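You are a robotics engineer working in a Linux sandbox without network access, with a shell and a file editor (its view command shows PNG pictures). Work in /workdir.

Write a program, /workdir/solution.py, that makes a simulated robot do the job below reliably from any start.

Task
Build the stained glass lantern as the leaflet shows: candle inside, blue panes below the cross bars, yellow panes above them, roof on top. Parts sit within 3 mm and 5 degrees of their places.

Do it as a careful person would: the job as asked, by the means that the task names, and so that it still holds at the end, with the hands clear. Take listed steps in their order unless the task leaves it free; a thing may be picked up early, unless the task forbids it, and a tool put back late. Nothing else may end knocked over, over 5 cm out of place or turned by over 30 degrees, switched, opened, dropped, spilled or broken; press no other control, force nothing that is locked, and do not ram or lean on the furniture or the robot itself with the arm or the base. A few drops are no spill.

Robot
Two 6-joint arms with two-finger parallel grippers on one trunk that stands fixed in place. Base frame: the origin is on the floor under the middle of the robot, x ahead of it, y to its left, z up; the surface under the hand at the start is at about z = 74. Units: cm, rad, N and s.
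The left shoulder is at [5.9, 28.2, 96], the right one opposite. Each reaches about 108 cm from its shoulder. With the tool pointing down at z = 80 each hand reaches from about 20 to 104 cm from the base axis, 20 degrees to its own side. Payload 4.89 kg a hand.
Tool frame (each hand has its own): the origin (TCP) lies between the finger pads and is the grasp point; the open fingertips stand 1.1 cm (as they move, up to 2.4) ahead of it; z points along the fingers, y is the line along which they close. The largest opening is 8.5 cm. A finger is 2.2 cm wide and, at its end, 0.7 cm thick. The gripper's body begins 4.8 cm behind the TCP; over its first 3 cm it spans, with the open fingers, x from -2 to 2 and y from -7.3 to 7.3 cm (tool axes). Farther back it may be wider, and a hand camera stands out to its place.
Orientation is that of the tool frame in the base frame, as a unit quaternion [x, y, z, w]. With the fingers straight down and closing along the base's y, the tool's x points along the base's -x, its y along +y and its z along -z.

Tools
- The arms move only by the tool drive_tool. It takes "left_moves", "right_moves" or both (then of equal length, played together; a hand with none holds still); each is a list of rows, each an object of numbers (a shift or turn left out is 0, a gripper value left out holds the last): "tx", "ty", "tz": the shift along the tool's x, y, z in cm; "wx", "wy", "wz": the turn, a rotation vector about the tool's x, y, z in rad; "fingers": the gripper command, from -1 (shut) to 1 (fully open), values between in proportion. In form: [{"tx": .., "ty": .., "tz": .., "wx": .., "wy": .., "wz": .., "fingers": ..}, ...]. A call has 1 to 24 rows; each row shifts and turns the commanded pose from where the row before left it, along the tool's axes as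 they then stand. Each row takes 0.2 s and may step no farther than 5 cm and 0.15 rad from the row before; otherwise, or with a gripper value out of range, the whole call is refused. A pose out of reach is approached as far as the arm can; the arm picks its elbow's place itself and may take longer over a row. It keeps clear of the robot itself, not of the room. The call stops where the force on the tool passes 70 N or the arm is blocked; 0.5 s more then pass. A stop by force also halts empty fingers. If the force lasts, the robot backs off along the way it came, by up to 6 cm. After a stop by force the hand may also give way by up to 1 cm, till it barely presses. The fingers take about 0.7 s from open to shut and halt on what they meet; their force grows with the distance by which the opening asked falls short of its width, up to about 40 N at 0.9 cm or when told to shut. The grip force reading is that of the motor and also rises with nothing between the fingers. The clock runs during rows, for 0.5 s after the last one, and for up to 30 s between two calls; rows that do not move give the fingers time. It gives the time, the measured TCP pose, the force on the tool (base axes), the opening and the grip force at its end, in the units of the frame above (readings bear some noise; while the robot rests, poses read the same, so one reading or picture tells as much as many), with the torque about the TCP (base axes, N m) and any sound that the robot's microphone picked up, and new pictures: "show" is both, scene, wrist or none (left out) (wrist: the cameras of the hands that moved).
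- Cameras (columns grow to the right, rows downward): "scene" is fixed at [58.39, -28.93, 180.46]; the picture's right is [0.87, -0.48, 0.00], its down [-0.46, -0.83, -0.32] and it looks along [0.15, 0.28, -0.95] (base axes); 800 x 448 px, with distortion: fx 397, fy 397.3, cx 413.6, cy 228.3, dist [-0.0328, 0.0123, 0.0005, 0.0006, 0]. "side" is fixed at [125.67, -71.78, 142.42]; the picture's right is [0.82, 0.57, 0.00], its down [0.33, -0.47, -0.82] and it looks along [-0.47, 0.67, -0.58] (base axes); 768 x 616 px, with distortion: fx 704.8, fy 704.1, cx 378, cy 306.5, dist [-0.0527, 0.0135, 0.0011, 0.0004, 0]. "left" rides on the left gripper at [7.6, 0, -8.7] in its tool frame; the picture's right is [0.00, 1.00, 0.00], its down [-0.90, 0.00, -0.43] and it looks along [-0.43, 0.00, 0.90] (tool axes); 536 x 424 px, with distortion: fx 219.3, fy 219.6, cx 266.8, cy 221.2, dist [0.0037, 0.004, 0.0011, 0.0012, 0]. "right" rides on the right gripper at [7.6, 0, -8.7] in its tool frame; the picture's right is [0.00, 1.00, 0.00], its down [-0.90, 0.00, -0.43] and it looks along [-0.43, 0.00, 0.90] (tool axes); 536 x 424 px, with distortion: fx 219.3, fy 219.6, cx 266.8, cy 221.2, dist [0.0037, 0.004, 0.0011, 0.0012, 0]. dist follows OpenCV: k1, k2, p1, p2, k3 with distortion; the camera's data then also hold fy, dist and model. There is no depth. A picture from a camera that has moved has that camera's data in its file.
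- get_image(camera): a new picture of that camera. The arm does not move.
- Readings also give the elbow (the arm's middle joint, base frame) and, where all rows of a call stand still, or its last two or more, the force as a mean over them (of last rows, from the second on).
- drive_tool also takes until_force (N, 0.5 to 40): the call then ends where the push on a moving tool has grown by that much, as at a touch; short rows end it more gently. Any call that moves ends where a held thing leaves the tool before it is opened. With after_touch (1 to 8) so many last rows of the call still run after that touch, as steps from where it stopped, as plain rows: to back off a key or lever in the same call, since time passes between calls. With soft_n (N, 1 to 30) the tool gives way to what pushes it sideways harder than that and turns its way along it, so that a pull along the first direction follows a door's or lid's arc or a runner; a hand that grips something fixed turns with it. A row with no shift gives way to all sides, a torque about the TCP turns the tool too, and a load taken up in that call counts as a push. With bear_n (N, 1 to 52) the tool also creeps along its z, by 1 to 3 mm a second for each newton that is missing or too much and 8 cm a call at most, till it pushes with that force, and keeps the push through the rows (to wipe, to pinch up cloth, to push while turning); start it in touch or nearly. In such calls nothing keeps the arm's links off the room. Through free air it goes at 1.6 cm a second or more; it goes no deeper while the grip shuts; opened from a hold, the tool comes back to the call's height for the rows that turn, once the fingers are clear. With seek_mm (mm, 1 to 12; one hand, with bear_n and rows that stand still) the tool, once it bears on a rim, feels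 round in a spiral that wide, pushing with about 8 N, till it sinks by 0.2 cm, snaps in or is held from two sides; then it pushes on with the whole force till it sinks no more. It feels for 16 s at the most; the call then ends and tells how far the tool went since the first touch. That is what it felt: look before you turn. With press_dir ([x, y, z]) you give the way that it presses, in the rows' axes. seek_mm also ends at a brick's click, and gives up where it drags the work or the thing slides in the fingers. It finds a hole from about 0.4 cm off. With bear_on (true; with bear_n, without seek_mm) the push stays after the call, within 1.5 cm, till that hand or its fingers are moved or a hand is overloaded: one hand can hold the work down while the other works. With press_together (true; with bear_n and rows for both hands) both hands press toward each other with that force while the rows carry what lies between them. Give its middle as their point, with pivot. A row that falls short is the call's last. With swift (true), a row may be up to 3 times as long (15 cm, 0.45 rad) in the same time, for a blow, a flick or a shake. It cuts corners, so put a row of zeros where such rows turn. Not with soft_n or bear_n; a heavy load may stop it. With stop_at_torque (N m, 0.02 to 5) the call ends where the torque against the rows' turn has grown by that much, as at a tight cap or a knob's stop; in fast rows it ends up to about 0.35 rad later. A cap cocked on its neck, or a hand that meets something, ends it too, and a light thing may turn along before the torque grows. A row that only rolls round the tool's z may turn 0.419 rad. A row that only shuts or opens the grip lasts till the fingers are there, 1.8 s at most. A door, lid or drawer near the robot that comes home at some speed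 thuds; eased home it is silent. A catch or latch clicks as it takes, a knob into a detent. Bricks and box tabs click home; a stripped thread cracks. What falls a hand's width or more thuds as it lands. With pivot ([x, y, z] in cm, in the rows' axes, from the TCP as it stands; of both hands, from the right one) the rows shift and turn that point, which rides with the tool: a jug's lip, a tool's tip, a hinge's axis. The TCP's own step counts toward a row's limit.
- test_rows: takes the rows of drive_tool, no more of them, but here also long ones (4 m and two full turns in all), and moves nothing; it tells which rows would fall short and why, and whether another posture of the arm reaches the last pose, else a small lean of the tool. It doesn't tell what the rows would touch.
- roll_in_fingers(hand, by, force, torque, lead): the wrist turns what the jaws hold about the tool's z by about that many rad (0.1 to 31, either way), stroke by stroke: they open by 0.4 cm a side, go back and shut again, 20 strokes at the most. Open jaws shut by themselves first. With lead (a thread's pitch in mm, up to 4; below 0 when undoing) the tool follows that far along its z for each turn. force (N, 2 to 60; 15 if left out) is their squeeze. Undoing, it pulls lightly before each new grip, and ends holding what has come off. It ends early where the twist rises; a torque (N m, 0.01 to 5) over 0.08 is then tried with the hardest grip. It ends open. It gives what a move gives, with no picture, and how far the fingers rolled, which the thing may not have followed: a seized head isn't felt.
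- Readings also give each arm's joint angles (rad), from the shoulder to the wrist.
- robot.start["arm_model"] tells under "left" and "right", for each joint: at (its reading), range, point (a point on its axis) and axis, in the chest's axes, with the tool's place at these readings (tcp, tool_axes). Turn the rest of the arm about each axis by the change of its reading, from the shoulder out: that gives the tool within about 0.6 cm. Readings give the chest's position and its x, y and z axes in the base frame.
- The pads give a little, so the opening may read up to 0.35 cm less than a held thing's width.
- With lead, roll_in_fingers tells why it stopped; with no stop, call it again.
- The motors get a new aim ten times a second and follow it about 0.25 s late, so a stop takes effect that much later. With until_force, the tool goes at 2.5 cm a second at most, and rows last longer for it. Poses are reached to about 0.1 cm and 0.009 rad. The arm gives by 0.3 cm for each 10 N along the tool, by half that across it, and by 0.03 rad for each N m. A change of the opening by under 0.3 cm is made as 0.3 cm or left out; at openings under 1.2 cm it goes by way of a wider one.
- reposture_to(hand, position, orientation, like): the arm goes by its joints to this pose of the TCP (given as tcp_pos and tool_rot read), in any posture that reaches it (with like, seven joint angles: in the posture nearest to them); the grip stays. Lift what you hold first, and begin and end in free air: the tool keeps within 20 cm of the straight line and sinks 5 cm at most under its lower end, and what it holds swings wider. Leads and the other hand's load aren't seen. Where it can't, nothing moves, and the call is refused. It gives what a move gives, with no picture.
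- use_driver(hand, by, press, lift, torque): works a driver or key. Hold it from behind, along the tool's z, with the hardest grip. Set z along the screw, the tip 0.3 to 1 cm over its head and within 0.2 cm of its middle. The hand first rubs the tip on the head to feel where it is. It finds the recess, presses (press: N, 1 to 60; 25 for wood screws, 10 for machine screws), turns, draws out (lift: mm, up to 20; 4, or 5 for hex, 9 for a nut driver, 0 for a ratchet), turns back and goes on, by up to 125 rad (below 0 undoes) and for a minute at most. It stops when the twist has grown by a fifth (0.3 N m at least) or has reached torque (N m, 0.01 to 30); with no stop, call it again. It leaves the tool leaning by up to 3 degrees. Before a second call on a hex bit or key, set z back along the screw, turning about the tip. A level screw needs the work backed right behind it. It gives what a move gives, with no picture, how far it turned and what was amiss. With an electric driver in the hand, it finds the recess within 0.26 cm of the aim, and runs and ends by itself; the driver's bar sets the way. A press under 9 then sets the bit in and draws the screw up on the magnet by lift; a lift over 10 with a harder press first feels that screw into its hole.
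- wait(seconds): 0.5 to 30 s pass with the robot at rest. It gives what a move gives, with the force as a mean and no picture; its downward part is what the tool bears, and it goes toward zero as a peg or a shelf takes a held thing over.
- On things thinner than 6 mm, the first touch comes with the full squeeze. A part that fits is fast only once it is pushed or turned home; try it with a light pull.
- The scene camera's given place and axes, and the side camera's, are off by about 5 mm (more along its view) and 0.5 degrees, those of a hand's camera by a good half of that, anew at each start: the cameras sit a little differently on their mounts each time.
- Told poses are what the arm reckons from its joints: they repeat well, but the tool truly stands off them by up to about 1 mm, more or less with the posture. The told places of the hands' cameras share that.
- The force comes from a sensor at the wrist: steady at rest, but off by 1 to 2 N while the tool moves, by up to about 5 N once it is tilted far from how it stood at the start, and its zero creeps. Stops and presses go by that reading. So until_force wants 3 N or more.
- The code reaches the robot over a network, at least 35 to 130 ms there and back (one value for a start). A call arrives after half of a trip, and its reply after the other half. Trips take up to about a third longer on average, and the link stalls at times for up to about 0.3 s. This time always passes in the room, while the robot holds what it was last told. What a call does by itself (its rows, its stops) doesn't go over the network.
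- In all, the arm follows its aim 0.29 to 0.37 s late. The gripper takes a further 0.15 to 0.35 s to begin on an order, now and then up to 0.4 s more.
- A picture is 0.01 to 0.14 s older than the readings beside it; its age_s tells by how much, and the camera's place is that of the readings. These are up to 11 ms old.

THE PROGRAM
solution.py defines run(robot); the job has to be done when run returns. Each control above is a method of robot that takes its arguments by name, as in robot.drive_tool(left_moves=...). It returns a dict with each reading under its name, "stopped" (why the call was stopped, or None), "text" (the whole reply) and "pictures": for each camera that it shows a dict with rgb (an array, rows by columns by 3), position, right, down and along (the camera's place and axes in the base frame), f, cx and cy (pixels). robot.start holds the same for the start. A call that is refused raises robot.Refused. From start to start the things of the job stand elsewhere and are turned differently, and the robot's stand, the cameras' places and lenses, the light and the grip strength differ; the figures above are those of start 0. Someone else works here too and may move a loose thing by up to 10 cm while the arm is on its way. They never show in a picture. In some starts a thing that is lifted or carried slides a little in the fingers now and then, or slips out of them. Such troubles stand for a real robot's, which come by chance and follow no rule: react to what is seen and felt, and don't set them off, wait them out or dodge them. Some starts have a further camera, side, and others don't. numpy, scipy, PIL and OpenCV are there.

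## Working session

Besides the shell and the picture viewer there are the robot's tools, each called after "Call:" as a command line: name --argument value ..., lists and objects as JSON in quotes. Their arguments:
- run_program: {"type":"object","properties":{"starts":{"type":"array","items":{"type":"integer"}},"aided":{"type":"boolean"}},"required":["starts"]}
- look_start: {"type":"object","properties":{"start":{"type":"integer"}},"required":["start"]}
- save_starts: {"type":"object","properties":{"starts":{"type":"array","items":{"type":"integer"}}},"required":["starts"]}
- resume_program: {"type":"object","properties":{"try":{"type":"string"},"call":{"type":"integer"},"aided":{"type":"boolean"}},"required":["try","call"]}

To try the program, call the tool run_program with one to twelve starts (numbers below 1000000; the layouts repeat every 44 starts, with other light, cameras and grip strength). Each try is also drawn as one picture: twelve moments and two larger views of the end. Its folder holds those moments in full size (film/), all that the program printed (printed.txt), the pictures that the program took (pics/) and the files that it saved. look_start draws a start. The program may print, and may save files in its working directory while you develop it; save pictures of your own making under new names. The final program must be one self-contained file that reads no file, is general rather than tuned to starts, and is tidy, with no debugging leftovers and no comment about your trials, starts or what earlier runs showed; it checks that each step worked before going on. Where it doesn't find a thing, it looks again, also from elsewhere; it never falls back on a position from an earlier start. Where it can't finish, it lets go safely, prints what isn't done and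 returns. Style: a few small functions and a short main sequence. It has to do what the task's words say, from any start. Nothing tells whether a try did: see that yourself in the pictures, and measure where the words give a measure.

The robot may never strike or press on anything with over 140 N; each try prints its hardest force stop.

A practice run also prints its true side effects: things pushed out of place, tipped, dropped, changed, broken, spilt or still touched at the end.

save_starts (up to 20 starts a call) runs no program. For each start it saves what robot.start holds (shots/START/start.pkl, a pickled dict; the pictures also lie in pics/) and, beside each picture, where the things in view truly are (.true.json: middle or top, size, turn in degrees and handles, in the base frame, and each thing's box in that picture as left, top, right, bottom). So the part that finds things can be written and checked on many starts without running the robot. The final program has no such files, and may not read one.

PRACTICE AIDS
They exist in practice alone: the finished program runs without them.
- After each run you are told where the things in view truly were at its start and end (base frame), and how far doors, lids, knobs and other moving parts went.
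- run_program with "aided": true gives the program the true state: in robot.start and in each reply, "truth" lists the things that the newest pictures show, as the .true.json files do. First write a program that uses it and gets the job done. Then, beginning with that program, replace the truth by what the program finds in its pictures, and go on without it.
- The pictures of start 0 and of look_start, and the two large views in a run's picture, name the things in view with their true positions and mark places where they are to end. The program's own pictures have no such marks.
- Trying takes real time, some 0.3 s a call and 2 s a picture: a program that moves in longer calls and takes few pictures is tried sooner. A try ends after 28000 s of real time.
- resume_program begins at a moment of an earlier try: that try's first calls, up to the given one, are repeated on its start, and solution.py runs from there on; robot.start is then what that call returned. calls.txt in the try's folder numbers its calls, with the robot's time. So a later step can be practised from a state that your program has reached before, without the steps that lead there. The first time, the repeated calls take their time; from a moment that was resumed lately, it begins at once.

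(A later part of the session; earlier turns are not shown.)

```bash
cd /workdir/dev; cat p4_task.py
```

```text
# ---------------------------------------------------------------- what each part needs

Grip = namedtuple("Grip", "T width opening give cost")
Kind = namedtuple("Kind", "shape colour turn grips steady")
Seat = namedtuple("Seat", "name T entry")


def grips(width, slack, height, yaws, leans, shift=0, give=0.5, cost=0):
    """Grips with the pads' middle at a height on the part; `give` is how far they may stay off the floor."""
    return [Grip(flat(yaw=yaw) @ pointing(shift, 0, height, 0, lean) @ pose((0, 0, 0.9 - tips(width))), width,
                 min(OPEN, width + 2 * slack), give, cost + 2 * abs(lean))
            for yaw, lean in product(yaws, np.radians(leans))]


def turned(some, middle, turn):
    """The grips, turned about a point of the part."""
    return [grip._replace(T=pose(middle, turn) @ pose(np.negative(middle)) @ grip.T) for grip in some]


def round_grips(width, slack, heights):
    """Grips on a round part: from its top, from its side and from its bottom."""
    return (grips(width, slack, heights[0], ALL_ROUND, LEANS + (-45, 45)) + grips(width, slack, heights[1], ALL_ROUND[::2], ON_SIDE)
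            + grips(width, slack, heights[2], ALL_ROUND[::2], (-135, 135, 180)))


ALL_ROUND, FOUR_WAYS = np.arange(24) * np.pi / 12, np.arange(4) * QUARTER
ACROSS, ENDWISE = FOUR_WAYS[::2], FOUR_WAYS[1::2]
LEANS, ON_SIDE = (0, -12, 12, -24, 24), (-90, 90)
PANE_GRIPS = (grips(0.3, 0.75, 4.3, ACROSS, LEANS[:3]) + grips(0.3, 0.75, 4.9, ACROSS, LEANS + (-7, 7), cost=0.1)
              + grips(0.3, 0.75, 4.3, ACROSS, (0,), -0.4, cost=0.2) + grips(0.3, 0.75, 4.9, ACROSS, (0,), -0.5, cost=0.3)
              + grips(0.3, 0.75, 3.3, ACROSS, (-30, -35, -40, -45, -55, -90), -3.0)
              + [grip for height in (2.7, 1.6, 3.8) for grip in grips(6.9, 0.45, height, ENDWISE, (-90, 90, -120, 120, -145, 145), give=1.3, cost=1)]
              + turned(grips(5.4, 0.6, 2.7, ENDWISE, (-90, 90, -60, 60, -120, 120), give=1.3, cost=1), (0, 0, 2.7), (0, QUARTER, 0)))
POST_GRIPS = grips(1.4, 0.9, 11.8, FOUR_WAYS, (0,))
POST_GRIPS += [grip for height, leans in product((7.5, 5.5, 3.5, 9.5, 11.5, 1.5, 13.5), (ON_SIDE, (-65, 65, -115, 115)))
               for grip in grips(1.4, 0.65, height, FOUR_WAYS, leans, give=1.0, cost=abs(height - 7) / 4 + len(leans))]
BAR_GRIPS = [grip for slack, shift in product((0.6, 0.3), (0, -0.7, 0.7, -1.8, 1.8))
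             for grip in grips(0.9, slack, 1.0, ACROSS, LEANS[:3], shift, cost=abs(shift) + 1.2 - 2 * slack)]
BAR_GRIPS += [grip for slack, shift in product((0.6, 0.3), (0, -0.5, 0.5, -0.9, 0.9))
              for grip in grips(6.9, slack, 1.0, ENDWISE, LEANS[:3], shift, cost=4 + abs(shift) - 2 * slack)]
BAR_GRIPS += [grip for roll, (width, yaws, shift) in product(
                  (0, -QUARTER, QUARTER), ((1.0, ACROSS, -2.2), (1.0, ACROSS, 2.2), (1.0, ACROSS, 0), (6.9, ENDWISE, 0)))
              for grip in turned(grips(width, 0.5, 1.0, yaws, LEANS + (-36, 36), shift, give=0.7, cost=5), (0, 0, 0.5), (roll, 0, 0))]
KINDS = {
    "foot": Kind(FOOT, DARK, QUARTER, [
        grip._replace(T=flat(yaw=side) @ flat(y=3.17) @ grip.T) for side in FOUR_WAYS for yaw in ACROSS for lean in (0, -18, 18, -32, 32)
        for grip in grips(2.85, 0.68, 3.62 + abs(lean) / 70, [yaw], [lean], shift=-0.5 * np.sign(lean))], True),
    "sleeve": Kind(SLEEVE, BRASS, 0, round_grips(4.0, 0.9, (2.15, 0.6, 0.65)), True),
    "candle": Kind(CANDLE, WHITE, 0, round_grips(3.4, 0.7, (4.05, 1.3, 1.0)), True),
    "post": Kind(POST, STEEL, QUARTER, POST_GRIPS, False),
    "blue pane": Kind(PANES[BLUE], BLUE, np.pi, PANE_GRIPS, False),
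    "yellow pane": Kind(PANES[YELLOW], YELLOW, np.pi, PANE_GRIPS, False),
    "cross bar": Kind(BAR, GREY, np.pi, BAR_GRIPS, True),
    "roof": Kind(ROOF, COPPER, QUARTER, grips(2.2, 1.0, 5.5, ALL_ROUND, LEANS + (-40, 40)), True),
}
LEAFLET = ([Seat("sleeve", flat(z=2.6), 3.2)], [Seat("candle", flat(z=3.0), 5.4)],
           [Seat("post", flat(x, y, 0.8), 3.2) for x, y in CORNERS],
           *[[Seat(name, flat(x, y, z, yaw), 15.8) for x, y, yaw in SIDES]
             for name, z in (("blue pane", 3.2), ("cross bar", 8.6), ("yellow pane", 9.6))],
           [Seat("roof", flat(z=14.8), 15.8)])
LEVEL = np.array([1, 1, 0, 0, 0, 0.1])
MOUNT = np.array([0.25, 0.25, 0.35, 0.005, 0.005, 0.005])
SEEN, BORNE_OUT = 0.15, 0.3
REACH = 82.5
TRIES = (((-0.3, 0.5), 0.09, [(0, 0), (0.2, 0), (-0.2, 0)]),  # how the hand is turned to be measured, the doubt in slides, nudges
         ((0.4, 0.6), 0.04, [(0, 0), (0, 0.2), (0, -0.2), (0.45, 0), (-0.45, 0)]),
         ((-0.4, -0.2), 0, [(0, 0), (0.2, 0.2), (-0.2, -0.2), (0.2, -0.2), (-0.2, 0.2), (0.45, 0), (-0.45, 0)]))


class Bench:
    """The table as the cameras have shown it, and the two arms that work on it."""

    def __init__(self, robot):
        self.things, self.racks, self.lantern, self.known, self.missed, self.failed = [], [], [], [], [], []
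        self.surveys, self.sure = 0, False
        self.left, self.right = Arm(robot, "left", self.things), Arm(robot, "right", self.things)
        self.left.other, self.right.other = self.right, self.left

    @property
    def foot(self):
        return self.lantern[0]

    @property
    def frame(self):
        return [thing for thing in self.lantern if thing.name in ("foot", "post")]

    @property
    def trays(self):
        return [rack[0] for rack in self.racks]

    @property
    def held(self):
        return [arm.held for arm in (self.left, self.right) if arm.held]

    def group(self, thing):
        """The thing and all that moves with it."""
        return next((group for group in (self.lantern, *self.racks) if thing in group), [thing])

    def is_alone(self, thing):
        return thing.name in KINDS and thing not in self.held and not any(thing in group for group in (self.lantern, *self.racks))

    def lacking(self, name):
        return sum(seat.name == name for step in LEAFLET for seat in step) - sum(thing.name == name for thing in self.things)

    def miss(self, thing):
        self.missed.append(Thing(thing.name, thing.shape, thing.T))
        for trusted in (self.known, *self.racks):
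            trusted[:] = [other for other in trusted if other is not thing]
        raise Lost(f"the {thing.name} is not where it was")

    def add(self, name, T, shape=None):
        self.things.append(Thing(name, shape or KINDS[name].shape, T))
        return self.things[-1]

    def loose(self, name):
        return [thing for thing in self.things if thing.name == name and thing not in self.lantern]

    def floor(self, x, y):
        points = np.stack(np.broadcast_arrays(x, y, TABLE), -1)
        return TABLE + FLOOR * np.any([(abs(carry(inv(t.T), points)[..., :2]) < (10.3, 14)).all(-1) for t in self.trays], axis=0)

    def shafts(self, name):
        """Poses of a part on its ways into the lantern."""
        return np.array([self.foot.T @ seat.T @ flat(z=z) for step in LEAFLET for seat in step if seat.name == name
                         for z in np.arange(0, seat.entry - seat.T[2, 3], 0.3)])

    def has_room(self, part):
        """Whether the part could really be there."""
        entering = norm(part.shape.middles(self.shafts(part.name)) - part.middle, axis=1).min() < 0.4 and abs(part.T[2, 2]) > 0.98
        x, y, z = carry(part.T, part.shape.points).T
        return entering or ((z > self.floor(x, y) - 0.4).all() and all(part.gap(thing, 0) > -0.4 for thing in self.things))

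    def area(self, step, front=14, back=20, sides=23):
        """A grid of points on the table and the trays, out to these distances from the trays' middles."""
        right, left = (tray.T[:2, 3] for tray in self.trays)
        x, y = (a.ravel() for a in np.meshgrid(np.arange(min(left[0], right[0]) - front, left[0] + back, step),
                                               np.arange(right[1] - sides, left[1] + sides, step)))
        return np.c_[x, y, self.floor(x, y)]

    def park(self, arm):
        side = 1 if arm is self.left else -1
        tray = self.trays[side > 0].T[:3, 3]
        goal = pointing(tray[0] - 22, tray[1] + (18 if side > 0 else -4), TABLE + 26)
        if norm(arm.T[:3, 3] - goal[:3, 3]) > 1:
            arm.travel(goal)

    @contextmanager
    def imagining(self, things):
        self.things += things
        try:
            yield
        finally:
            del self.things[len(self.things) - len(things):]


# ---------------------------------------------------------------- finding the parts

def overview(bench):
    """Pictures of the whole table from above everything on it, each time from other places."""
    left, right, views = bench.left, bench.right, []
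    dx, dy, turn = ((0, 0, 0), (-3, 4, 0.3), (-1, -4, -0.25))[bench.surveys % 3]
    for arm, x, y, yaw, lean, wanted in (
            (right, 75, -42, 0, 0, 1), (right, 86, -44, 0.5, -0.26, 1),
            (left, 75, 16, 0, 0, 1), (left, 86, 14, 0, -0.26, 1), (left, 80, 0, 0, -0.26, 1), (left, 62, 26, 0, 0, 0),
            (right, 88, -26, 0, -0.26, 1), (right, 75, -26, 0, 0, 1), (right, 75, -8, 0, 0, 1), (right, 86, -8, 0, -0.26, 1),
            (right, 66, -36, 0, 0, 0)):
        arm.travel(pointing(x + dx, y + dy, TABLE + 28.5, yaw + turn, lean), OPEN)
        if wanted:
            views.append(arm.look())
            views[-1].hands += [Thing(part.name, part.shape, part.T) for part in bench.held]
    for arm in (left, right):
        arm.wood = np.median([view.table_tint()[:2] for view in views if view.arm is arm], axis=0)
    bench.surveys += 1
    return views


def close_look(arm, point, distance, yaw, slant=0):
    """A picture of a point from about this distance, with the hand turned so and leaning as its reach needs."""
    outward = unit((point - arm.base) * (1, 1, 0))
    for farther, lean, turn in sorted(product((0, 4, 8, 12), (0, 0.2, 0.4, 0.6), (1, 0.6, 0.2)), key=lambda c: c[0] / 15 + c[1] - c[2]):
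        T = pose(turn=lean * np.cross(outward, (0, 0, 1))) @ pointing(yaw=yaw * turn, lean=-slant)
        T[:3, 3] = point - T[:3, :3] @ (CAMERA + (distance + farther) * unit(np.array([-0.2 - slant, 0, 1])))
        if arm.room(T, None if arm.held else OPEN, loaded=True) > 1.5:
            arm.travel(T, OPEN)
            return arm.look()
    raise Setback(f"the {arm.side} camera cannot get a close view")


def sweep(bench, name, views, count):
    """Looks all over the table for upright parts of a kind that are not known yet, and adds them."""
    kind, search, points = KINDS[name], Search(views, bench.things), bench.area(0.6)
    tint = np.mean([search.tinted(kind.colour, points + (0, 0, h * kind.shape.middle[2])) for h in (0.6, 1.1, 1.6)], axis=0)
    places = points[np.argsort(-tint)[:min(2500, (tint > 0.1).sum())]]
    yaws = np.arange(0, kind.turn or 0.01, 0.72 / norm(kind.shape.half[:2]))
    found = search.best(kind.shape, flat(*places.T[..., None], yaws).reshape(-1, 4, 4), 0.6, 2 * count + 2) if count > 0 else []
    added, missed = [], [thing.middle for thing in bench.missed if thing.name == name]
    for rating, T in sorted(found, key=lambda match: any(norm(carry(match[1], kind.shape.middle) - m) < 1.5 for m in missed) - match[0]):
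        core = carry(T, (kind.shape.points + kind.shape.middle) / 2)
        if len(added) < count and rating > SEEN and all(t.shape.distance(carry(inv(t.T), core)).min() > -0.1 for t in bench.things):
            added.append(bench.add(name, T))
            locate(bench, added[-1], views)
    DBG.note("sweep", name, np.array([r for r, _ in sorted(found, key=lambda m: -m[0])][:count + 2]), [t.middle for t in added])  #D
    return added


def tumbled(bench, kind, search, points, count):
    """Random poses in which a part might have come to rest, with its middle on points that show its colour."""
    random, rests = np.random.default_rng(bench.surveys), Rotation.create_group("O")
    places, turns = (random.choice(options, count, p=weights / weights.sum()) for options, weights in (
        (points, search.tinted(kind.colour, points) ** 3 * np.exp((TABLE - points[:, 2]) / 3) + 1e-9),
        (pose(turn=rests.as_rotvec()), (abs(rests.as_matrix()[:, 2]) @ kind.shape.half + 1) ** -2)))
    tilts = random.normal(0, min(1, 3 / kind.shape.radius), (count, 3)) * random.choice((0.05, 0.25, 0.6), (count, 1))
    return flat(*places.T, random.uniform(0, 2 * np.pi, count)) @ pose(turn=tilts) @ turns @ pose(-kind.shape.middle)


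def climb(bench, shape, search, poses):
    """Where ever smaller random steps in all six directions lead from the best of these poses: (ratings, poses)."""
    random, corners = np.random.default_rng(bench.surveys), np.vstack(shape.corners)

    def rated(poses, blur):
        for some in np.array_split(poses, 1 + len(poses) // 10000):
            x, y, z = np.moveaxis(some[:, :3, :3] @ corners[::1 + len(corners) // 24].T + some[:, :3, 3:], 1, 0)
            some[:, 2, 3] += (bench.floor(x, y) - 0.1 - z).max(1).clip(0)
        return search.rate(shape, poses, blur, 80)

    rating = rated(poses, 2.5)
    for keep, step in ((500, 0.6), (300, 0.5), (200, 0.4), (120, 0.3), (80, 0.25), (60, 0.2), (60, 0.15), (60, 0.1), (60, 0.07)):
        best = np.argsort(-rating)[:20000]
        poses = poses[best[peaks(rating[best], shape.marks(poses[best]), keep, 0.4 + step)]]
        shifts, turns = random.normal(0, step, (2, 30 * len(poses), 3)) * (np.arange(30 * len(poses)) % 30 > 0)[:, None]
        poses = poses.repeat(30, 0) @ pose(shape.middle + shifts * shape.half.clip(1) ** 0.25, turns / shape.levers) @ pose(-shape.middle)
        rating = rated(poses, 0.6 + 3 * step).reshape(-1, 30)
        poses, rating = poses[30 * np.arange(len(rating)) + rating.argmax(1)], rating.max(1)
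    return rating, poses


def lies(bench, name, views, points, count, apart):
    """Poses at any tilt that the pictures suggest for a part about these points, the best first."""
    kind = KINDS[name]
    search = Search(views, [thing for thing in bench.things if name in (thing.name, "cross bar")])
    rating, poses = climb(bench, kind.shape, search, np.vstack([tumbled(bench, kind, search, points, count), bench.shafts(name)]))
    return [T for T in poses[peaks(rating, kind.shape.marks(poses), 16, apart)] if bench.has_room(Thing(name, kind.shape, T))]


def settled(bench, name, T):
    """The nearest pose in which a part rests level on the ground."""
    shape, up = KINDS[name].shape, T[2, :3]
    sides = np.vstack([np.eye(3), -np.eye(3)] if KINDS[name].turn else [(0, 0, 1), (0, 0, -1), unit(up * (1, 1, 0))])
    side = sides[(sides @ up).argmax()]
    level = Thing(name, shape, T @ pose(shape.middle, unit(np.cross(side, up)) * np.arccos(min(1, side @ up))) @ pose(-shape.middle))
    return raised(level.T, bench.floor(*level.middle[:2]) - level.bottom)


def examine(bench, name, T):
    """Looks closely, from several sides, at what may be a fallen part; adds it if it is one."""
    part, hiding = Thing(name, KINDS[name].shape, T), [thing for thing in bench.things if thing not in bench.trays]
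    arm, shape = bench.left if part.middle[1] > bench.trays[1].middle[1] - 4 else bench.right, part.shape
    bench.park(arm.other)
    with bench.imagining([part]):
        views = [close_look(arm, part.middle, 14 + shape.radius / 2, yaw, slant) for yaw, slant in ((-1.4, 0.25), (0, 0.25), (0, 0), (1.4, 0.25))]

    def choose(poses, doubt=0.0, level=False):
        changes = [T @ inv(part.T) for T in poses if bench.has_room(Thing(name, shape, T))]
        play = (0.3 * LEVEL, flat(*part.middle)) if level else (np.r_[[0.3] * 3, 0.3 / shape.levers], part.T @ pose(shape.middle))
        return best_fit([part], changes, *play, [part], views, hiding, doubt)

    choose(lies(bench, name, views, part.middle + np.random.default_rng(0).normal(0, 0.7 + shape.radius / 10, (3000, 3)), 80000, 0.5))
    body = pose(shape.corners[0].mean(0))
    rolls = np.array([body @ pose(turn=(angle, 0, 0)) @ inv(body) for angle in FOUR_WAYS])
    for _ in range(3):
        choose(part.T @ np.array([*rolls[1:], *(pose(axis * step) for axis, step in product(np.eye(3), (-0.9, -0.45, -0.2, 0.2, 0.45, 0.9)))]))
    part.T = part.T @ rolls[2 * (part.T[2, 2] < -0.1)]
    score, tilted = choose([part.T @ rolls[2]], 0.01), part.T
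    part.T, *others = sorted((settled(bench, name, T) for T in tilted @ rolls), key=lambda T: -round(T[2, 2]))
    if choose(others, 0.01, level=True) < score - 0.04 or not bench.has_room(part):
        part.T = tilted
    DBG.note(" examine", name, "s %.2f" % score, part.middle, "tilt %.0f" % np.degrees(np.arccos(part.T[2, 2].clip(-1, 1))), "loose" if part.T is tilted else "level", DBG.error(part))  #D
    DBG.shot("examine " + name, views, [part], bench)  #D
    if score > BORNE_OUT:
        bench.things.append(part)


def find_fallen(bench, views):
    """Examines the parts that have turned up in new places, then looks at any tilt for those still lacking."""
    for part in list(filter(bench.is_alone, bench.things)):
        if bench.known and all(norm(part.middle - thing.middle) > 0.5 or thing.T[2, 2] < 0.99 for thing in bench.known):
            bench.things.remove(part)
            examine(bench, part.name, part.T)
    points = (bench.area(0.6, 16, 24)[:, None] + np.arange(0.3, 9, 0.6)[:, None] * (0, 0, 1)).reshape(-1, 3)
    for name in KINDS:
        for T in lies(bench, name, views, points, 300000, 3)[:5] if bench.lacking(name) > 0 else []:
            if bench.lacking(name):
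                examine(bench, name, T)


def slot_of(rack, part):
    return part.name, *carry(inv(rack[0].T), part.middle).round()


def find_trays(bench, views):
    """The trays are pale oblongs on the darker table; the roof may cover a corner of one."""
    search, found = Search(views, bench.lantern), []
    ground = np.array(list(product(np.arange(50, 115.0), np.arange(-85, 55.0), [TABLE + FLOOR])))
    plan = np.maximum(search.tinted(PLY, ground), search.tinted(COPPER, ground)).reshape(65, 140)
    x, y, yaw = (a.ravel() for a in np.meshgrid(np.arange(66, 96, 1.2), np.arange(-62, 30, 1.2), np.arange(-0.42, 0.43, 0.07)))
    poses = flat(x, y, TABLE, yaw)
    inside, outside = (map_coordinates(plan, (poses[:, :2, :2] @ TRAY.edges[::4, :2].T * size + poses[:, :2, 3:] - ground[0, :2, None])
                                       .swapaxes(0, 1), order=1).mean(1) for size in (0.88, 1.14))
    contrast = inside - outside
    for _ in range(2):
        T = poses[contrast.argmax()]
        near = around(T, T[:, 3], np.arange(-1.6, 1.7, 0.4), np.arange(-0.08, 0.09, 0.02))
        rating = search.rate(TRAY, near, 1.5)
        DBG.note("tray", round(rating.max(), 2), round(contrast.max(), 2), near[rating.argmax()][:2, 3])  #D
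        if rating.max() < SEEN / 2:
            raise Setback("the two trays are not to be seen")
        found.append(near[rating.argmax()])
        contrast[norm(poses[:, :2, 3] - T[:2, 3], axis=1) < 24] = -1
    bench.things[:] = bench.lantern + bench.held
    bench.racks = [[bench.add("tray", T, TRAY)] for T in sorted(found, key=lambda T: T[1, 3])]
    right, left = (tray.T[:2, 3] for tray in bench.trays)
    for x, y, height in ((left[0] + 35, left[1] + 55, 19), (right[0] + 14, right[1] - 56, 16), (left[0] + 58, left[1] - 10, 35)):
        bench.add("surroundings", flat(x, y, TABLE), Shape(box(30, 30, 0, height, edges=""), step=3))


def find_racked(bench, views, filled):
    """The holders on each tray, and the posts or panes in them; those in slots not `filled` before may stand askew."""
    search = Search(views, bench.things)
    for rack, slots, yaw, holder, names in ((bench.racks[0], POST_SLOTS, 0, POST_HOLDER, ["post"]),
                                            (bench.racks[1], PANE_SLOTS, QUARTER, PANE_HOLDER, ["blue pane", "yellow pane"])):
        slots = [rack[0].T @ flat(x, y, FLOOR, yaw) for x, y in slots]
        rack += [bench.add("holder", slot, holder) for slot in slots]
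        changes = around(np.eye(4), rack[0].middle, np.arange(-1.2, 1.3, 0.2), np.arange(-3, 4) * 0.015)
        ratings = np.array([[search.rate(KINDS[name].shape, changes @ slot, 1) for name in names] for slot in slots])
        best = ratings.max(1).sum(0).argmax()
        DBG.note("slots", ratings[..., best].T)  #D
        for slot, rating in sorted(zip(slots, ratings[..., best]), key=lambda pair: -pair[1].max()):
            if rating.max() > 0.7 * SEEN and bench.lacking(names[rating.argmax()]):
                rack.append(bench.add(names[rating.argmax()], slot))
        best_fit(rack, changes[best, None], 0.3 * LEVEL, rack[0].T, rack, views, bench.things)
        rack[:] = [thing for thing in rack if not bench.known or thing.name not in KINDS or slot_of(rack, thing) in filled]


def calibrate(bench, arm, views, group):
    """Finds how the camera really sits on its hand, from views of a group of things at different turns."""
    views, before, results = [view for view in views if view.arm is arm], group[0].T, []
    for offset in np.vstack([np.zeros(3), np.diag((0.4, 0.4, 0.6)), -np.diag((0.4, 0.4, 0.6))]):
        shift(group, before @ inv(group[0].T))
        for view in views:
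            view.T = view.told @ pose(offset)
        fit(group, views, [Play(views, MOUNT), Play(group, 0.5 * LEVEL, group[0].T)], bench.things, (6, 5, 4, 3, 2, 1.5, 1.5))
        results.append((min(support(group, [view], bench.things) for view in views[-3:]), inv(views[0].told) @ views[0].T, group[0].T))
    score, mount, after = max(results, key=lambda result: result[0])
    DBG.note("mount", arm.side, mount[:3, 3], turn_of(mount), np.array([r[0] for r in results]))  #D
    if score < BORNE_OUT:
        raise Lost(f"the {arm.side} camera's views do not agree")
    shift(group, after @ inv(group[0].T))
    arm.mount, arm.calibrated = mount, True
    for view in views:
        view.T = view.told @ mount


def shift(things, change):
    for thing in things:
        thing.T = change @ thing.T


def locate(bench, thing, views, reach=1.5):
    """Measures anew where a thing stands, with all that moves with it; tells whether it is still about there."""
    group, eye = bench.group(thing), views[0].T[:3, 3]
    search = Search(views, [t for t in bench.things if t not in group and t.name != "surroundings"
                            and norm(t.middle - eye) < norm(thing.middle - eye) + 0.5])
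    size = norm(group[0].shape.half[:2])
    turns = np.arange(-3, 3.1) * 0.25 / size if KINDS[thing.name].turn or thing.T[2, 2] < 0.9 else [0]
    changes = around(np.eye(4), thing.middle, np.arange(-reach, reach + 0.01, 0.15), turns)
    moves = np.c_[changes[:, :2] @ np.r_[thing.middle, 1] - thing.middle[:2], changes[:, 1, 0] * size]
    rating = sum(search.rate(t.shape, changes @ t.T, 1.2) for t in group if t.name in KINDS) * (1 - 0.1 * norm(moves, axis=1))
    before = thing.T  #D
    score = best_fit(group, changes[peaks(rating, moves, 4, 0.35)], 0.2 * LEVEL, flat(*thing.middle), group, views, bench.things)
    own = support(bench.frame if group is bench.lantern else [thing], views, bench.things)
    DBG.note("  locate", thing.name, "s %.2f %.2f" % (score, own), "at", thing.middle, "moved", (inv(before) @ thing.T)[:3, 3], "%.3f" % turn_of(thing.T @ inv(before))[2], DBG.error(thing))  #D
    DBG.shot("locate " + thing.name, views, [thing], bench)  #D
    return own > BORNE_OUT


def search_foot(bench, views):
    """Puts the lantern where the pictures show a foot."""
    built = bench.lantern
    bench.things[:] = [thing for thing in bench.things if thing not in built]
    for found in sweep(bench, "foot", views, 1):
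        bench.things.remove(found)
        built += [found][len(built):]
        shift(built, max((found.T @ flat(yaw=yaw) @ inv(bench.foot.T) for yaw in FOUR_WAYS), key=lambda T: T[0, 0]))
    bench.things += built


def foot_views(bench):
    """Close views of the foot from three sides, which have to agree on its place."""
    views = []
    for yaw in (-1.2, 0, 1.2):
        views.append(close_look(bench.right, bench.foot.middle, 18, yaw))
        locate(bench, bench.foot, views[-1:])
    if not bench.right.calibrated:
        calibrate(bench, bench.right, views, bench.lantern)
    if not locate(bench, bench.foot, views, 0.6):
        bench.miss(bench.foot)
    return views


def survey(bench):
    """Finds all that is on the table; the first time, also how the cameras sit."""
    filled = [slot_of(rack, thing) for rack in bench.racks for thing in rack]
    for arm in (bench.left, bench.right)[:2 * len(bench.racks)]:
        arm.rise(6)
        bench.park(arm)
    views = overview(bench)
    find_trays(bench, views)
    sweep(bench, "roof", views, bench.lacking("roof"))
    find_racked(bench, views, filled)
    if not bench.left.calibrated:
        views += [close_look(bench.left, carry(bench.trays[1].T, np.array([x, -4, 1])), 24, yaw) for x, yaw in ((2, -1.2), (-4, 0), (0, 1.0))]
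        bench.park(bench.left)
        calibrate(bench, bench.left, views, bench.racks[1])
    if len(bench.lantern) < 4 or not locate(bench, bench.foot, views):
        search_foot(bench, views)
    if not bench.lantern:
        raise Lost("the foot is not to be seen")
    close = foot_views(bench)
    for view in views:
        view.T = view.told @ view.arm.mount
    views += close
    fit(bench.racks[0], views, [Play(bench.racks[0], 0.3 * LEVEL, bench.trays[0].T)], bench.things)
    for name in ("sleeve", "candle", "post", "blue pane", "yellow pane", "cross bar"):
        sweep(bench, name, views, bench.lacking(name))
    DBG.shot("survey", views, [t for t in bench.things if t.name != "surroundings"], bench)  #D
    find_fallen(bench, views)
    bench.known, bench.sure = [thing for thing in bench.things if thing.name in KINDS], True
```

```bash
cd /workdir/dev; cat p5_build.py
```

```text
# ---------------------------------------------------------------- taking, passing and setting down

def hover(part, grip):
    """How far above its grip the hand stands when the fingers are just over the part."""
    return part.top - Thing("hand", gripper(grip.width), part.T @ grip.T).bottom + 1.5


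def present_grip(arm):
    return Grip(inv(arm.hold), arm.width, max(1.3, arm.width + 1), 0, 0)


def takes(bench, arm, part):
    """The grips by which the arm can take the part as it lies, the best first."""
    def drawbacks(grip):
        T = part.T @ grip.T
        return grip.cost + 0.2 * abs(split(T)[5]) + 5 * abs(T[2, 1]) + 3 * sum(norm(T - tried) < 0.7 for tried in bench.failed)

    lowest, fallen = min(part.bottom + 0.2, part.top - 0.3), part.T[2, 2] < 0.999
    for grip in sorted(KINDS[part.name].grips, key=drawbacks):
        T = part.T @ grip.T
        if abs(T[2, 1]) < 0.7 and T[2, 2] < -0.55:
            lack = max(0, *[lowest - arm.hand(T, opening).bottom for opening in (grip.width, grip.opening)])
            for lift, opening in list(product((lack, lack + 0.35), (grip.opening, grip.width + 0.6)))[:1 + 3 * fallen]:
                if lift <= grip.give:
                    varied = grip._replace(T=inv(part.T) @ backed(T, lift), opening=opening)
                    if arm.fits(part.T @ varied.T, opening, hover(part, varied), [part]):
                        yield varied
                        break


def shut(arm, grip):
    """Shuts the fingers; opens them again unless they find the grip's width."""
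    arm.grip(0)
    found = -min(0.35, grip.width / 2) < arm.opening - grip.width < 0.15
    if not found:
        arm.grip(grip.opening)
    return found


def grasp(bench, arm, part, wanted):
    """Shuts the fingers on the part by a wanted grip, after a look from right above it."""
    for _ in range(3):
        grip = next(filter(wanted, takes(bench, arm, part)), None)
        if not grip:
            raise Setback(f"the {arm.side} hand cannot take the {part.name}")
        arm.travel(backed(part.T @ grip.T, hover(part, grip)), grip.opening)
        expected = part.T
        if not locate(bench, part, [arm.look()]):
            bench.miss(part)
        if norm(part.T - expected) < 0.5 and arm.fits(part.T @ grip.T, grip.opening, 0, [part], 0):
            break
    goal = part.T @ grip.T
    arm.settle(backed(goal, hover(part, grip) - 0.7), np.zeros(3), (grip.opening - grip.width) / 8)
    if arm.lower([(backed(goal, 0.8), 0.5), (goal, 0.25)], 6) < 0.25 and shut(arm, grip):
        return grip
    bench.failed.append(goal)
    arm.move(backed(goal, hover(part, grip)), 1)
    raise Setback(f"the {arm.side} hand missed the {part.name}")


def take_hold(arm, part, grip):
    """The pads square the part up; along them it stays where it was."""
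    hold = inv(grip.T)
    hold[[0, 2], 3] = (inv(arm.T) @ part.T)[[0, 2], 3]
    arm.held, arm.hold, arm.width = part, hold, arm.opening


def pick(bench, arm, part, wanted):
    grip = grasp(bench, arm, part, wanted)
    bench.group(part).remove(part)
    take_hold(arm, part, grip)
    arm.rise(3.2 if KINDS[part.name].steady else 6.3)


def release(arm, rise):
    arm.held = None
    arm.grip(max(1.3, arm.width + 1))
    arm.follow(between(arm.aim, raised(arm.aim, 1), 0.5) + between(raised(arm.aim, 1), raised(arm.aim, rise), 2))


def gauge(bench, arm, views, doubt):
    """Measures how the part sits between the fingers; gives its play there, or None if it is not to be seen."""
    part, pads, size = arm.held, arm.T @ pose((0, 0, tips(arm.width) - 0.9)), arm.held.shape.radius
    before = part.T  #D
    steps = 7 if KINDS[part.name].steady else 13
    slides = np.array(list(product(np.arange(-steps, steps + 1) * 0.16, repeat=3)))
    changes = pads @ pose(slides[:, [0, 1, 1]] * (1, 0, 1), slides[:, 2:] * (0, 1 / size, 0)) @ inv(pads)
    rating = Search(views, []).rate(part.shape, changes @ part.T, 1) * (1 - 0.1 * norm(slides, axis=1))
    play = Play([part], [0.06, 0.01, 0.06, 0.002, 0.04 / size, 0.002], pads)
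    score = best_fit([part], changes[peaks(rating, slides, 8, 0.3)], play.spread, pads, [part], views, bench.things, doubt)
    DBG.note("  gauge", part.name, "s %.2f" % score, (inv(pads) @ part.T @ inv(before) @ pads)[:3, 3], turn_of(inv(pads) @ part.T @ inv(before) @ pads)[1:2], arm.side, DBG.error(part))  #D
    DBG.shot("gauge " + part.name, views, [part], bench)  #D
    if score > BORNE_OUT / 2:
        arm.hold = inv(arm.T) @ part.T
        return play
    part.T = arm.T @ arm.hold


def drawn_back(T, distance=8):
    return T @ pose((0, 0, -distance))


def meeting(bench, part, left, right):
    """A pose in the air at which both hands can hold the part, by the left's and the right's grip, or None."""
    across, up = unit(right.T[:3, 2] - left.T[:3, 2]), -unit(right.T[:3, 2] + left.T[:3, 2])
    between_hands = np.eye(4)
    between_hands[:3, :3] = np.cross(across, up), across, up
    between_hands = between_hands @ pose(-(left.T + right.T)[:3, 3] / 2)
    for z, y, x, yaw in product((11, 16, 21, 26), (18, 12, 24, 6), (-5, -10, 0), (0, -0.35, 0.35)):
        T = flat(bench.trays[1].T[0, 3] + x, bench.foot.T[1, 3] + y, TABLE + z, yaw) @ between_hands
        if (all(arm.joints(drawn_back(T @ grip.T, back))[0] > 2 and arm.room(drawn_back(T @ grip.T, back), grip.opening, [arm.other, part]) > 1.6
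                for back in (0, 8) for arm, grip in ((bench.right, right), (bench.left, left)))
                and all(thing is part or Thing("load", part.shape, T).gap(thing) > 1.6 for thing in bench.things)):
            return T


def relay(bench, part, giver, given, wanted, count, solved):
    """So many hand-overs [(pose, grip)] that lead from this hand and grip to a wanted grip, or none."""
    taker, holding, problem = giver.other, giver.hand(given.T, max(given.opening, given.width + 1)), (giver, given.T.tobytes(), count)

    def ways():
        for taken in sorted(KINDS[part.name].grips, key=lambda grip: grip.cost):
            if (abs(taken.T[:3, 2] @ given.T[:3, 2]) < 0.85 and (count > 1 or taken.T[2, 2] < -0.85)
                    and holding.gap(taker.hand(taken.T, taken.opening)) > 0.35):
                onward = relay(bench, part, taker, taken, wanted, count - 1, solved) if count > 1 else []
                if onward or (count == 1 and wanted(taken)):
                    place = meeting(bench, part, *(given, taken)[::1 if taker is bench.right else -1])
                    if place is not None:
                        yield [(place, taken), *onward]

    if problem not in solved:
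        solved[problem] = next(ways(), [])
    return solved[problem]


def hand_over(bench, giver, place, grip):
    taker, part = giver.other, giver.held
    if giver.room(place @ inv(giver.hold), loaded=True) < 1.5:
        bench.park(taker)
    giver.travel(place @ inv(giver.hold))
    lookouts = [drawn_back(part.T @ grip.T) @ pose(turn=(0, 0, roll)) for roll in (1, -1, 0.6, -0.6, 0)]
    taker.travel(max(lookouts, key=lambda T: min(1.6, taker.room(T, OPEN))), OPEN)
    gauge(bench, giver, [giver.look(), taker.look()], 0.09)
    goal = part.T @ grip.T
    if giver.hand().gap(taker.hand(goal, grip.opening)) < 0.15:
        raise Setback(f"the {part.name} has slid in the {giver.side} hand")
    taker.travel(drawn_back(goal), grip.opening)
    DBG.note(" hand over", part.name, "to", taker.side, "at", part.middle, DBG.error(part))  #D
    taker.move(drawn_back(goal, 5), 1)
    if not (taker.drive(between(taker.aim, goal, 0.4), until_force=6) and shut(taker, grip)):
        taker.move(drawn_back(goal), 1)
        raise Setback(f"the {taker.side} hand could not take the {part.name} over")
    take_hold(taker, part, grip)
    giver.held = None
    giver.grip(max(1.3, giver.width + 1))
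    giver.move(drawn_back(giver.aim), 1)
    taker.check_hold()


def set_down(arm, spot):
    part, goal = arm.held, spot @ inv(arm.hold)
    arm.travel(raised(goal, 2))
    for _ in range(3):
        if arm.lower([(raised(goal, -0.4), 0.2)]) < 0.7:
            break
    part.T = spot
    release(arm, hover(part, present_grip(arm)))


def touching(arm, T, part):
    """The tool pose at which the hand, going down from this one, first meets the part."""
    return next(T for T in between(T, raised(T, -9), 0.04) if arm.hand(T).gap(part) < 0)


def drag_out(bench, part):
    """Slides a part that no hand can take onto open ground, by pressing on it with the shut fingers."""
    def shifted(x, y, z=0.0):
        return Thing(part.name, part.shape, flat(x, y, z) @ part.T)

    def clearance(step):
        return min(map(shifted(*step, 0.25).gap, bench.things))

    bench.things.remove(part)
    least, arms = min(0, clearance((0, 0))) - 0.1, (bench.right, bench.left)
    for arm in arms:
        bench.park(arm)
        arm.grip(0)
    for length, heading in product((2, 4, 6, 8, 11, 14), ALL_ROUND):
        way = np.arange(length + 2.0)[:, None] * (np.cos(heading), np.sin(heading))
        if all(clearance(step) > least for step in way) and any(next(takes(bench, arm, shifted(*way[-2])), None) for arm in arms):
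            for arm, yaw in product(arms, sorted(np.arange(-5, 6) * 0.3, key=abs)):
                top = touching(arm, pointing(*part.middle[:2], part.top + 3, yaw), part)
                if all(arm.fits(flat(*step) @ top, 0, 3) for step in way):
                    DBG.note(" nudge", part.name, part.middle, arm.side, way[-1])  #D
                    with bench.imagining([part]):
                        arm.travel(raised(top, 2))
                    arm.lower([(raised(top, -0.6), 0.15)])
                    arm.drive([flat(*step, -0.15) @ arm.aim for step in way], until_force=15)
                    return arm.move(raised(arm.aim, 3), 1)


def spots(bench, part, rest):
    """Free places to put the part down on, tilted as the pose `rest` is, the handiest first."""
    resting, size = Thing(part.name, part.shape, rest), abs(rest[:3, :3]) @ part.shape.half
    room, near = Shape(box(*size[:2] + 1.2, 0.3, 2 * size[2])), (bench.foot.middle + bench.trays[1].middle) / 2
    for point in sorted(bench.area(1.5, 9, 14, 14), key=lambda p: norm(p - part.middle) / 2 + norm(p - near)):
        for yaw in np.arange(8) * np.pi / 4:
            probe = Thing(part.name, room, flat(*point, yaw))
            if all(thing is part or probe.gap(thing, 0.1) > 0.05 for thing in bench.things):
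                yield Thing(part.name, part.shape, probe.T @ flat(*-resting.middle[:2], -resting.bottom) @ rest)


def restage(bench, parts, taker, wanted, planned=(), rest=np.eye(4)):
    """Puts one of the parts where the taker can get it by a wanted grip, even beside the planned things; tells whether it could."""
    for part, arm in product(parts, (bench.right, bench.left)):
        bench.park(arm.other)
        grips = list(takes(bench, arm, part))

        def serves(grip, spot):
            return arm.fits(spot.T @ grip.T, grip.opening, 5, [part], 0.1)

        with bench.imagining(list(planned)):
            spot = next((spot for spot in islice(spots(bench, part, rest), 1500 * bool(grips))
                         if any(serves(grip, spot) for grip in grips) and any(map(wanted, takes(bench, taker, spot)))), None)
        if spot:
            DBG.note(" restage", part.name, part.middle, "by", arm.side, "to", spot.T[:3, 3], turn_of(spot.T)[2:])  #D
            pick(bench, arm, part, lambda grip: serves(grip, spot))
            set_down(arm, spot.T)
            bench.park(bench.left)
            return True
    return False


def put_away(bench, arm):
    """Stands what the hand holds on a free spot."""
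    part, grip = arm.held, present_grip(arm)
    bench.park(arm.other)
    for spot in islice(spots(bench, part, np.eye(4)), 1500):
        if arm.fits(raised(spot.T @ grip.T, 0.6), grip.opening, 5) and any(takes(bench, bench.right, spot)):
            return set_down(arm, spot.T)
    raise Setback(f"there is no room to put the {part.name} down")


# ---------------------------------------------------------------- bringing the foot within reach

def slide(start, end):
    """Upright poses a centimetre apart."""
    return [T @ DOWN for T in between(start @ DOWN, end @ DOWN, 1, 0.08)]


def foot_path(bench):
    """A way between the trays to the nearest place where the right hand can reach all round the lantern."""
    foot = bench.foot.T

    def clearance(T):
        return min(Thing("foot", PLATE, T).gap(tray) for tray in bench.trays)

    def length(a, b):
        return norm((b - a)[..., :2, 3], axis=-1) + 6 * norm((b - a)[..., :2, 0], axis=-1)

    poses = around(foot, foot[:, 3], np.arange(-24, 24.1, 1), np.arange(-6, 7) * 0.13)
    sites = poses[(norm(poses[:, :2, 3] - bench.right.base[:2], axis=1) < REACH - 1.5) & (poses[:, 0, 3] > bench.trays[0].T[0, 3] - 8)]
    least = min(0.4, clearance(foot) - 0.15)
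    for site in islice((T for T in sites[np.argsort(length(foot, sites))] if clearance(T) > 0.8), 3):
        for via in poses[np.argsort(length(foot, poses) + length(poses, site) + 0.01 * length(foot, poses))][:4000]:
            if clearance(via) > least and all(clearance(T) > least for T in slide(foot, via) + slide(via, site)):
                return slide(foot, via) + slide(via, site)
    raise Setback("there is no way to bring the foot within reach")


def clear_way(bench, path):
    """Moves the parts that lie in the foot's way or could not be taken beside the finished lantern."""
    planned = [Thing("site", PLATE, T) for T in path] + [Thing("site", TOWER, path[-1])]
    for part in [part for name, kind in KINDS.items() if kind.steady for part in bench.loose(name)]:
        def takeable():
            return any(next(takes(bench, arm, part), None) for arm in (bench.right, bench.left))

        with bench.imagining(planned):
            hemmed_in = part.gap(planned[-1], 7) < 7 and not takeable()
        if (hemmed_in and takeable()) or (len(path) > 1 and min(map(part.gap, planned)) < 0.6):
            restage(bench, [part], bench.right, lambda grip: grip.cost < 1.5, planned)


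def fetch_foot(bench):
    """Slides the foot nearer if the right arm could not build on it where it stands."""
    for _ in range(4):
        if norm(bench.foot.T[:2, 3] - bench.right.base[:2]) < REACH:
            return clear_way(bench, [bench.foot.T])
        path = foot_path(bench)
        clear_way(bench, path)
        for share, arm in product((1, 0.6, 0.3), (bench.right, bench.left)):
            way = path[:1 + int(share * len(path))]

            def reaches(grip):
                return all(arm.fits(T @ grip.T, grip.opening, 5, [*bench.lantern, arm.other]) for T in way[::-3])

            bench.park(arm.other)
            if any(map(reaches, takes(bench, arm, bench.foot))):
                grasp(bench, arm, bench.foot, reaches)
                DBG.note(" drag", bench.foot.middle, "to", way[-1][:3, 3], "turn", turn_of(way[-1] @ inv(bench.foot.T))[2:], arm.side, len(way))  #D
                hold, arm.width = inv(bench.foot.T) @ arm.aim, arm.opening
                arm.drive([T @ hold for T in way], until_force=25)
                shift(bench.lantern, arm.T @ inv(hold) @ inv(bench.foot.T))
                shift(bench.lantern, flat(*bench.foot.T[:2, 3], TABLE, turn_of(bench.foot.T)[2]) @ inv(bench.foot.T))
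                release(arm, 5)
                break
        bench.park(bench.left)
        foot_views(bench)
    raise Setback("the foot cannot be brought within reach")


# ---------------------------------------------------------------- fitting the parts

def landing(bench, seat, grip, errors=(0,), gaps=(0.08,)):
    """The part's pose on the foot, at a turn that lets the right hand lower it there by this grip, or None."""
    targets = [seat.T @ flat(yaw=yaw) for yaw in np.arange(0, 6.28, KINDS[seat.name].turn or np.pi / 6)]
    for least, target in product(gaps, sorted(targets, key=lambda T: abs(split(bench.foot.T @ T @ grip.T)[5]))):
        if grip.T[2, 2] < -0.85 and all(
                bench.right.fits(bench.foot.T @ target @ grip.T @ pose((error, 0, 0)), max(1.3, grip.width + 1),
                                 seat.entry - seat.T[2, 3] + 1.5, [bench.left, *bench.loose(seat.name)], least) for error in errors):
            return target


def watch(bench, point, stations):
    """Brings the left camera to see the point about along the right hand's closing line, clear of that hand's stations."""
    left, right = bench.left, bench.right
    line, options = np.arctan2(*right.T[1::-1, 1]), []
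    for bearing, rise, distance, roll in product(np.arange(0.6, 2.7, 0.2), (0.55, 0.75, 1.0), (20, 24, 29), (0, np.pi)):
        T = flat(*point, bearing + np.pi) @ pose(turn=(0, rise - QUARTER, 0)) @ DOWN @ pose(turn=(0, 0, np.pi - roll))
        T = T @ pose((0, 0, -distance), (0, 0.2, 0)) @ pose(-CAMERA)
        aside = np.arcsin(abs(np.sin(bearing - line)))
        options.append((aside + rise + distance / 20 + 0.3 * abs(bearing - 1.9) + 0.1 * roll, len(options), T))
    with bench.imagining([right.hand(T, OPEN / 2) for T in stations]):
        goal = next((T for _, _, T in sorted(options) if left.room(T, OPEN) > 1.9), None)
    if goal is None:
        raise Setback("the left camera finds no place to watch from")
    left.travel(goal, OPEN)


def check_lantern(bench):
    """A picture from the right camera, by which the lantern's place is set right unless the roof hides it."""
    view = bench.right.look()
    if bench.right.held.name != "roof" and not locate(bench, bench.foot, [view], 0.6):
        bench.miss(bench.foot)
    return view


def side_view(bench):
    """A picture from the left camera, with the camera's pose set right by the lantern in it."""
    view = bench.left.look()
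    changes = [view.T @ pose((x, y, 0)) @ inv(view.T) for x, y in ((0.25, 0), (-0.25, 0), (0, 0.25), (0, -0.25))]
    score = best_fit([view], changes, MOUNT * 0.6, None, bench.frame, [view], bench.things)
    DBG.note("  side s %.2f" % score, (inv(view.told @ view.arm.mount) @ view.T)[:3, 3])  #D
    return view if score > BORNE_OUT else bench.miss(bench.foot)


def measure(bench, doubt):
    """Measures the lantern and the part in the right hand against each other, from both cameras."""
    arm, part = bench.right, bench.right.held
    views = [check_lantern(bench), side_view(bench)]
    in_hand = gauge(bench, arm, views, doubt)
    if not in_hand:
        raise Setback(f"the {part.name} is not to be seen in the hand")
    fit([*bench.frame, part], views, [Play(bench.lantern, 0.1 * LEVEL, flat(*bench.foot.middle)), in_hand,
                                      Play(views[:1], MOUNT / 10), Play(views[1:], MOUNT / 3)], bench.things, (1.5, 1.5))
    DBG.note("  measure", part.name, DBG.error(part), DBG.error(bench.foot))  #D
    DBG.shot("measure " + part.name, views, [*bench.frame, part], bench)  #D
    arm.hold = inv(arm.T) @ part.T


def insert(bench, seat):
    """Lowers the part in the right hand into its seat, feeling for the way in, and lets go."""
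    arm, part, depth = bench.right, bench.right.held, seat.entry - seat.T[2, 3]
    target = landing(bench, seat, present_grip(arm), gaps=(0.08, -0.15))
    if target is None:
        raise Setback(f"the {part.name} cannot be fitted as it is held")

    def tool(height, nudge=(0, 0), turn=0):
        return bench.foot.T @ target @ flat(z=height, yaw=turn) @ inv(arm.hold) @ pose((*nudge, 0))

    for facing, doubt, nudges in TRIES:
        twist = split(tool(0))[5]
        turns = np.linspace(np.clip(twist, *facing) - twist, 0, 4)
        turns *= all(arm.room(tool(depth + 1.5, turn=turn), without=[bench.left]) > 0.5 for turn in turns)
        stations = [tool(depth + 1.5, turn=turn) for turn in turns] + [tool(height) for height in (0, depth / 2, depth + 6)]
        if arm.room(stations[0]) < arm.room(stations[0], without=[bench.left]):
            bench.park(bench.left)
        arm.travel(stations[0])
        watch(bench, carry(bench.foot.T, np.array([*seat.T[:2, 3] / 2, max(5, seat.entry - 2)])), stations)
        measure(bench, doubt)
        if abs(turns[0]) > 0.3:
            arm.move(tool(depth + 1.5), 1)
            check_lantern(bench)
        for nudge in nudges:
            arm.settle(tool(depth + 0.5, nudge), arm.hold[:3, 3], 0.06)
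            for force in (4, 8, 16):
                height = arm.T[2, 3] - tool(0)[2, 3]
                legs = [(tool(h, nudge), step) for h, step in ((depth - 0.7, 0.15), (0.5, 0.5), (-0.9, 0.15)) if h < min(height, depth)]
                left = arm.lower(legs, force) - 0.9
                DBG.note("  lowered", part.name, "left %.2f of %.2f" % (left, depth), nudge, force, arm.force)  #D
                if left < 0.2 or (force > 4 and left > depth - 0.3):
                    break
            if left < min(1.3, 0.55 * depth):
                part.T = bench.foot.T @ target
                bench.lantern.append(part)
                return release(arm, hover(part, present_grip(arm)))
            arm.move(tool(depth + 0.9, nudge), 0.8)
    raise Setback(f"the {part.name} does not go in")


def press_home(bench):
    """Presses on the part just fitted with the fingertips, which tells whether it stands at its height."""
    arm, part = bench.right, bench.lantern[-1]
    arm.grip(max(0, arm.width - 1.4))
    top = touching(arm, arm.aim, part)
    for force in (4, 10, 20):
        left = arm.lower([(raised(top, -0.9), 0.15)], force) - 0.9
        DBG.note("  pressed", part.name, "left %.2f" % left, force, arm.force, DBG.error(part))  #D
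        if left < 0.15:
            break
    arm.move(raised(top, 1.5), 0.8)
    DBG.shot("seated " + part.name, [bench.left.look()], [part], bench)  #D
    DBG.note("  seated", part.name, DBG.error(part))  #D
    arm.move(raised(top, max(thing.top for thing in bench.lantern) - part.top + 3), 2)
    if abs(left) > 0.6:
        bench.lantern.remove(part)
        bench.miss(part)


def fetch(bench, seat):
    """Gets a part for the seat into the right hand, by a grip that can fit it: directly, or by way of the left hand."""
    def wanted(grip):
        return landing(bench, seat, grip, (0,) if KINDS[seat.name].steady else (-0.3, 0.3)) is not None

    parts = sorted(bench.loose(seat.name), key=lambda part: norm(part.middle - bench.right.base))
    parts = [part for part in parts if part in bench.held or part.gap(Thing("site", TOWER, bench.foot.T)) < 0.3] or parts
    if not parts:
        raise Lost(f"no {seat.name} is to be seen")
    for _ in range(4):
        for part in parts * (not bench.held):
            if any(map(wanted, takes(bench, bench.right, part))):
                DBG.note("install", part.name, part.middle, "to", seat.T[:3, 3])  #D
                return pick(bench, bench.right, part, wanted)
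        if bench.held or not KINDS[seat.name].steady or not restage(bench, parts, bench.right, wanted):
            if pass_on(bench, parts, wanted):
                return
            bring_near(bench, parts, wanted)
    raise Setback(f"the {seat.name} cannot be brought within reach")


def pass_on(bench, parts, wanted):
    """Passes one of the parts from hand to hand until the right hand has it by a wanted grip; tells whether it could."""
    solved = {}
    for (count, arm), part, _ in product(((1, bench.left), (2, bench.right), (3, bench.left)), parts, range(2)):
        def leads_on(grip):
            return relay(bench, part, arm, grip, wanted, count, solved)

        if not bench.held:
            bench.park(arm.other)
            if any(map(leads_on, takes(bench, arm, part))):
                DBG.note("install", part.name, part.middle, "by", arm.side, count)  #D
                pick(bench, arm, part, leads_on)
        steps = leads_on(present_grip(arm)) if arm.held is part else []
        for giver, (place, grip) in zip((arm, arm.other, arm), steps):
            hand_over(bench, giver, place, grip)
        if steps:
            return True
        if bench.is_alone(part) and not KINDS[part.name].steady:
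            part.T = part.T @ pose(2 * part.shape.middle, (np.pi, 0, 0))  # posts and panes are alike at both ends
    return False


def bring_near(bench, parts, wanted):
    """Lays a fallen part down where the left hand can pass it on; drags it if no hand can lift it."""
    solved = {}
    for part in list(filter(bench.is_alone, parts))[:not bench.held]:
        def leads_on(grip):
            return any(relay(bench, part, bench.left, grip, wanted, count, solved) for count in (1, 3))

        if restage(bench, [part], bench.left, leads_on, rest=part.T):
            return
        drag_out(bench, part)
    raise Lost(f"no hand can bring a {parts[0].name}")


def install(bench, seat):
    for arm in (bench.left, bench.right):
        if arm.held and KINDS[arm.held.name].steady and inv(arm.hold)[2, 2] < -0.6:
            put_away(bench, arm)
    for part in bench.loose(seat.name):
        if part not in bench.held and norm(part.middle - carry(bench.foot.T @ seat.T, part.shape.middle)) < 0.3:
            return bench.lantern.append(part)
    if not bench.left.held:
        bench.park(bench.left)
    if len(bench.lantern) == 1:
        fetch_foot(bench)
    fetch(bench, seat)
    insert(bench, seat)
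    press_home(bench)


def persist(bench, step, *details):
    """Tries a step several times; when something is lost or trouble recurs, the table is surveyed first."""
    for attempt in range(8):
        try:
            if not bench.sure:
                survey(bench)
            return step(bench, *details)
        except (Setback, bench.left.robot.Refused) as setback:
            DBG.note("SETBACK", setback)  #D
            bench.sure, trouble = bench.sure and not isinstance(setback, Lost) and attempt % 2 == 0, setback
    raise Setback(trouble)


def clear_hands(bench):
    """Puts down what is held and takes both hands away from the work."""
    for arm in (bench.left, bench.right)[:2 * len(bench.racks)]:
        with suppress(Setback):
            if arm.held:
                put_away(bench, arm)
            bench.park(arm)


def run(robot):
    bench = Bench(robot)
    try:
        persist(bench, fetch_foot)
        for step in LEAFLET:
            for seat in sorted(step, key=lambda seat: -norm((bench.foot.T @ seat.T)[:3, 3] - bench.left.base)):
                persist(bench, install, seat)
        print("The lantern is built.")
    except Setback as trouble:
        undone = [seat.name for step in LEAFLET for seat in step][max(0, len(bench.lantern) - 1):]
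        print(f"Stopped: {trouble}. Not fitted: {', '.join(undone)}.")
    clear_hands(bench)
```

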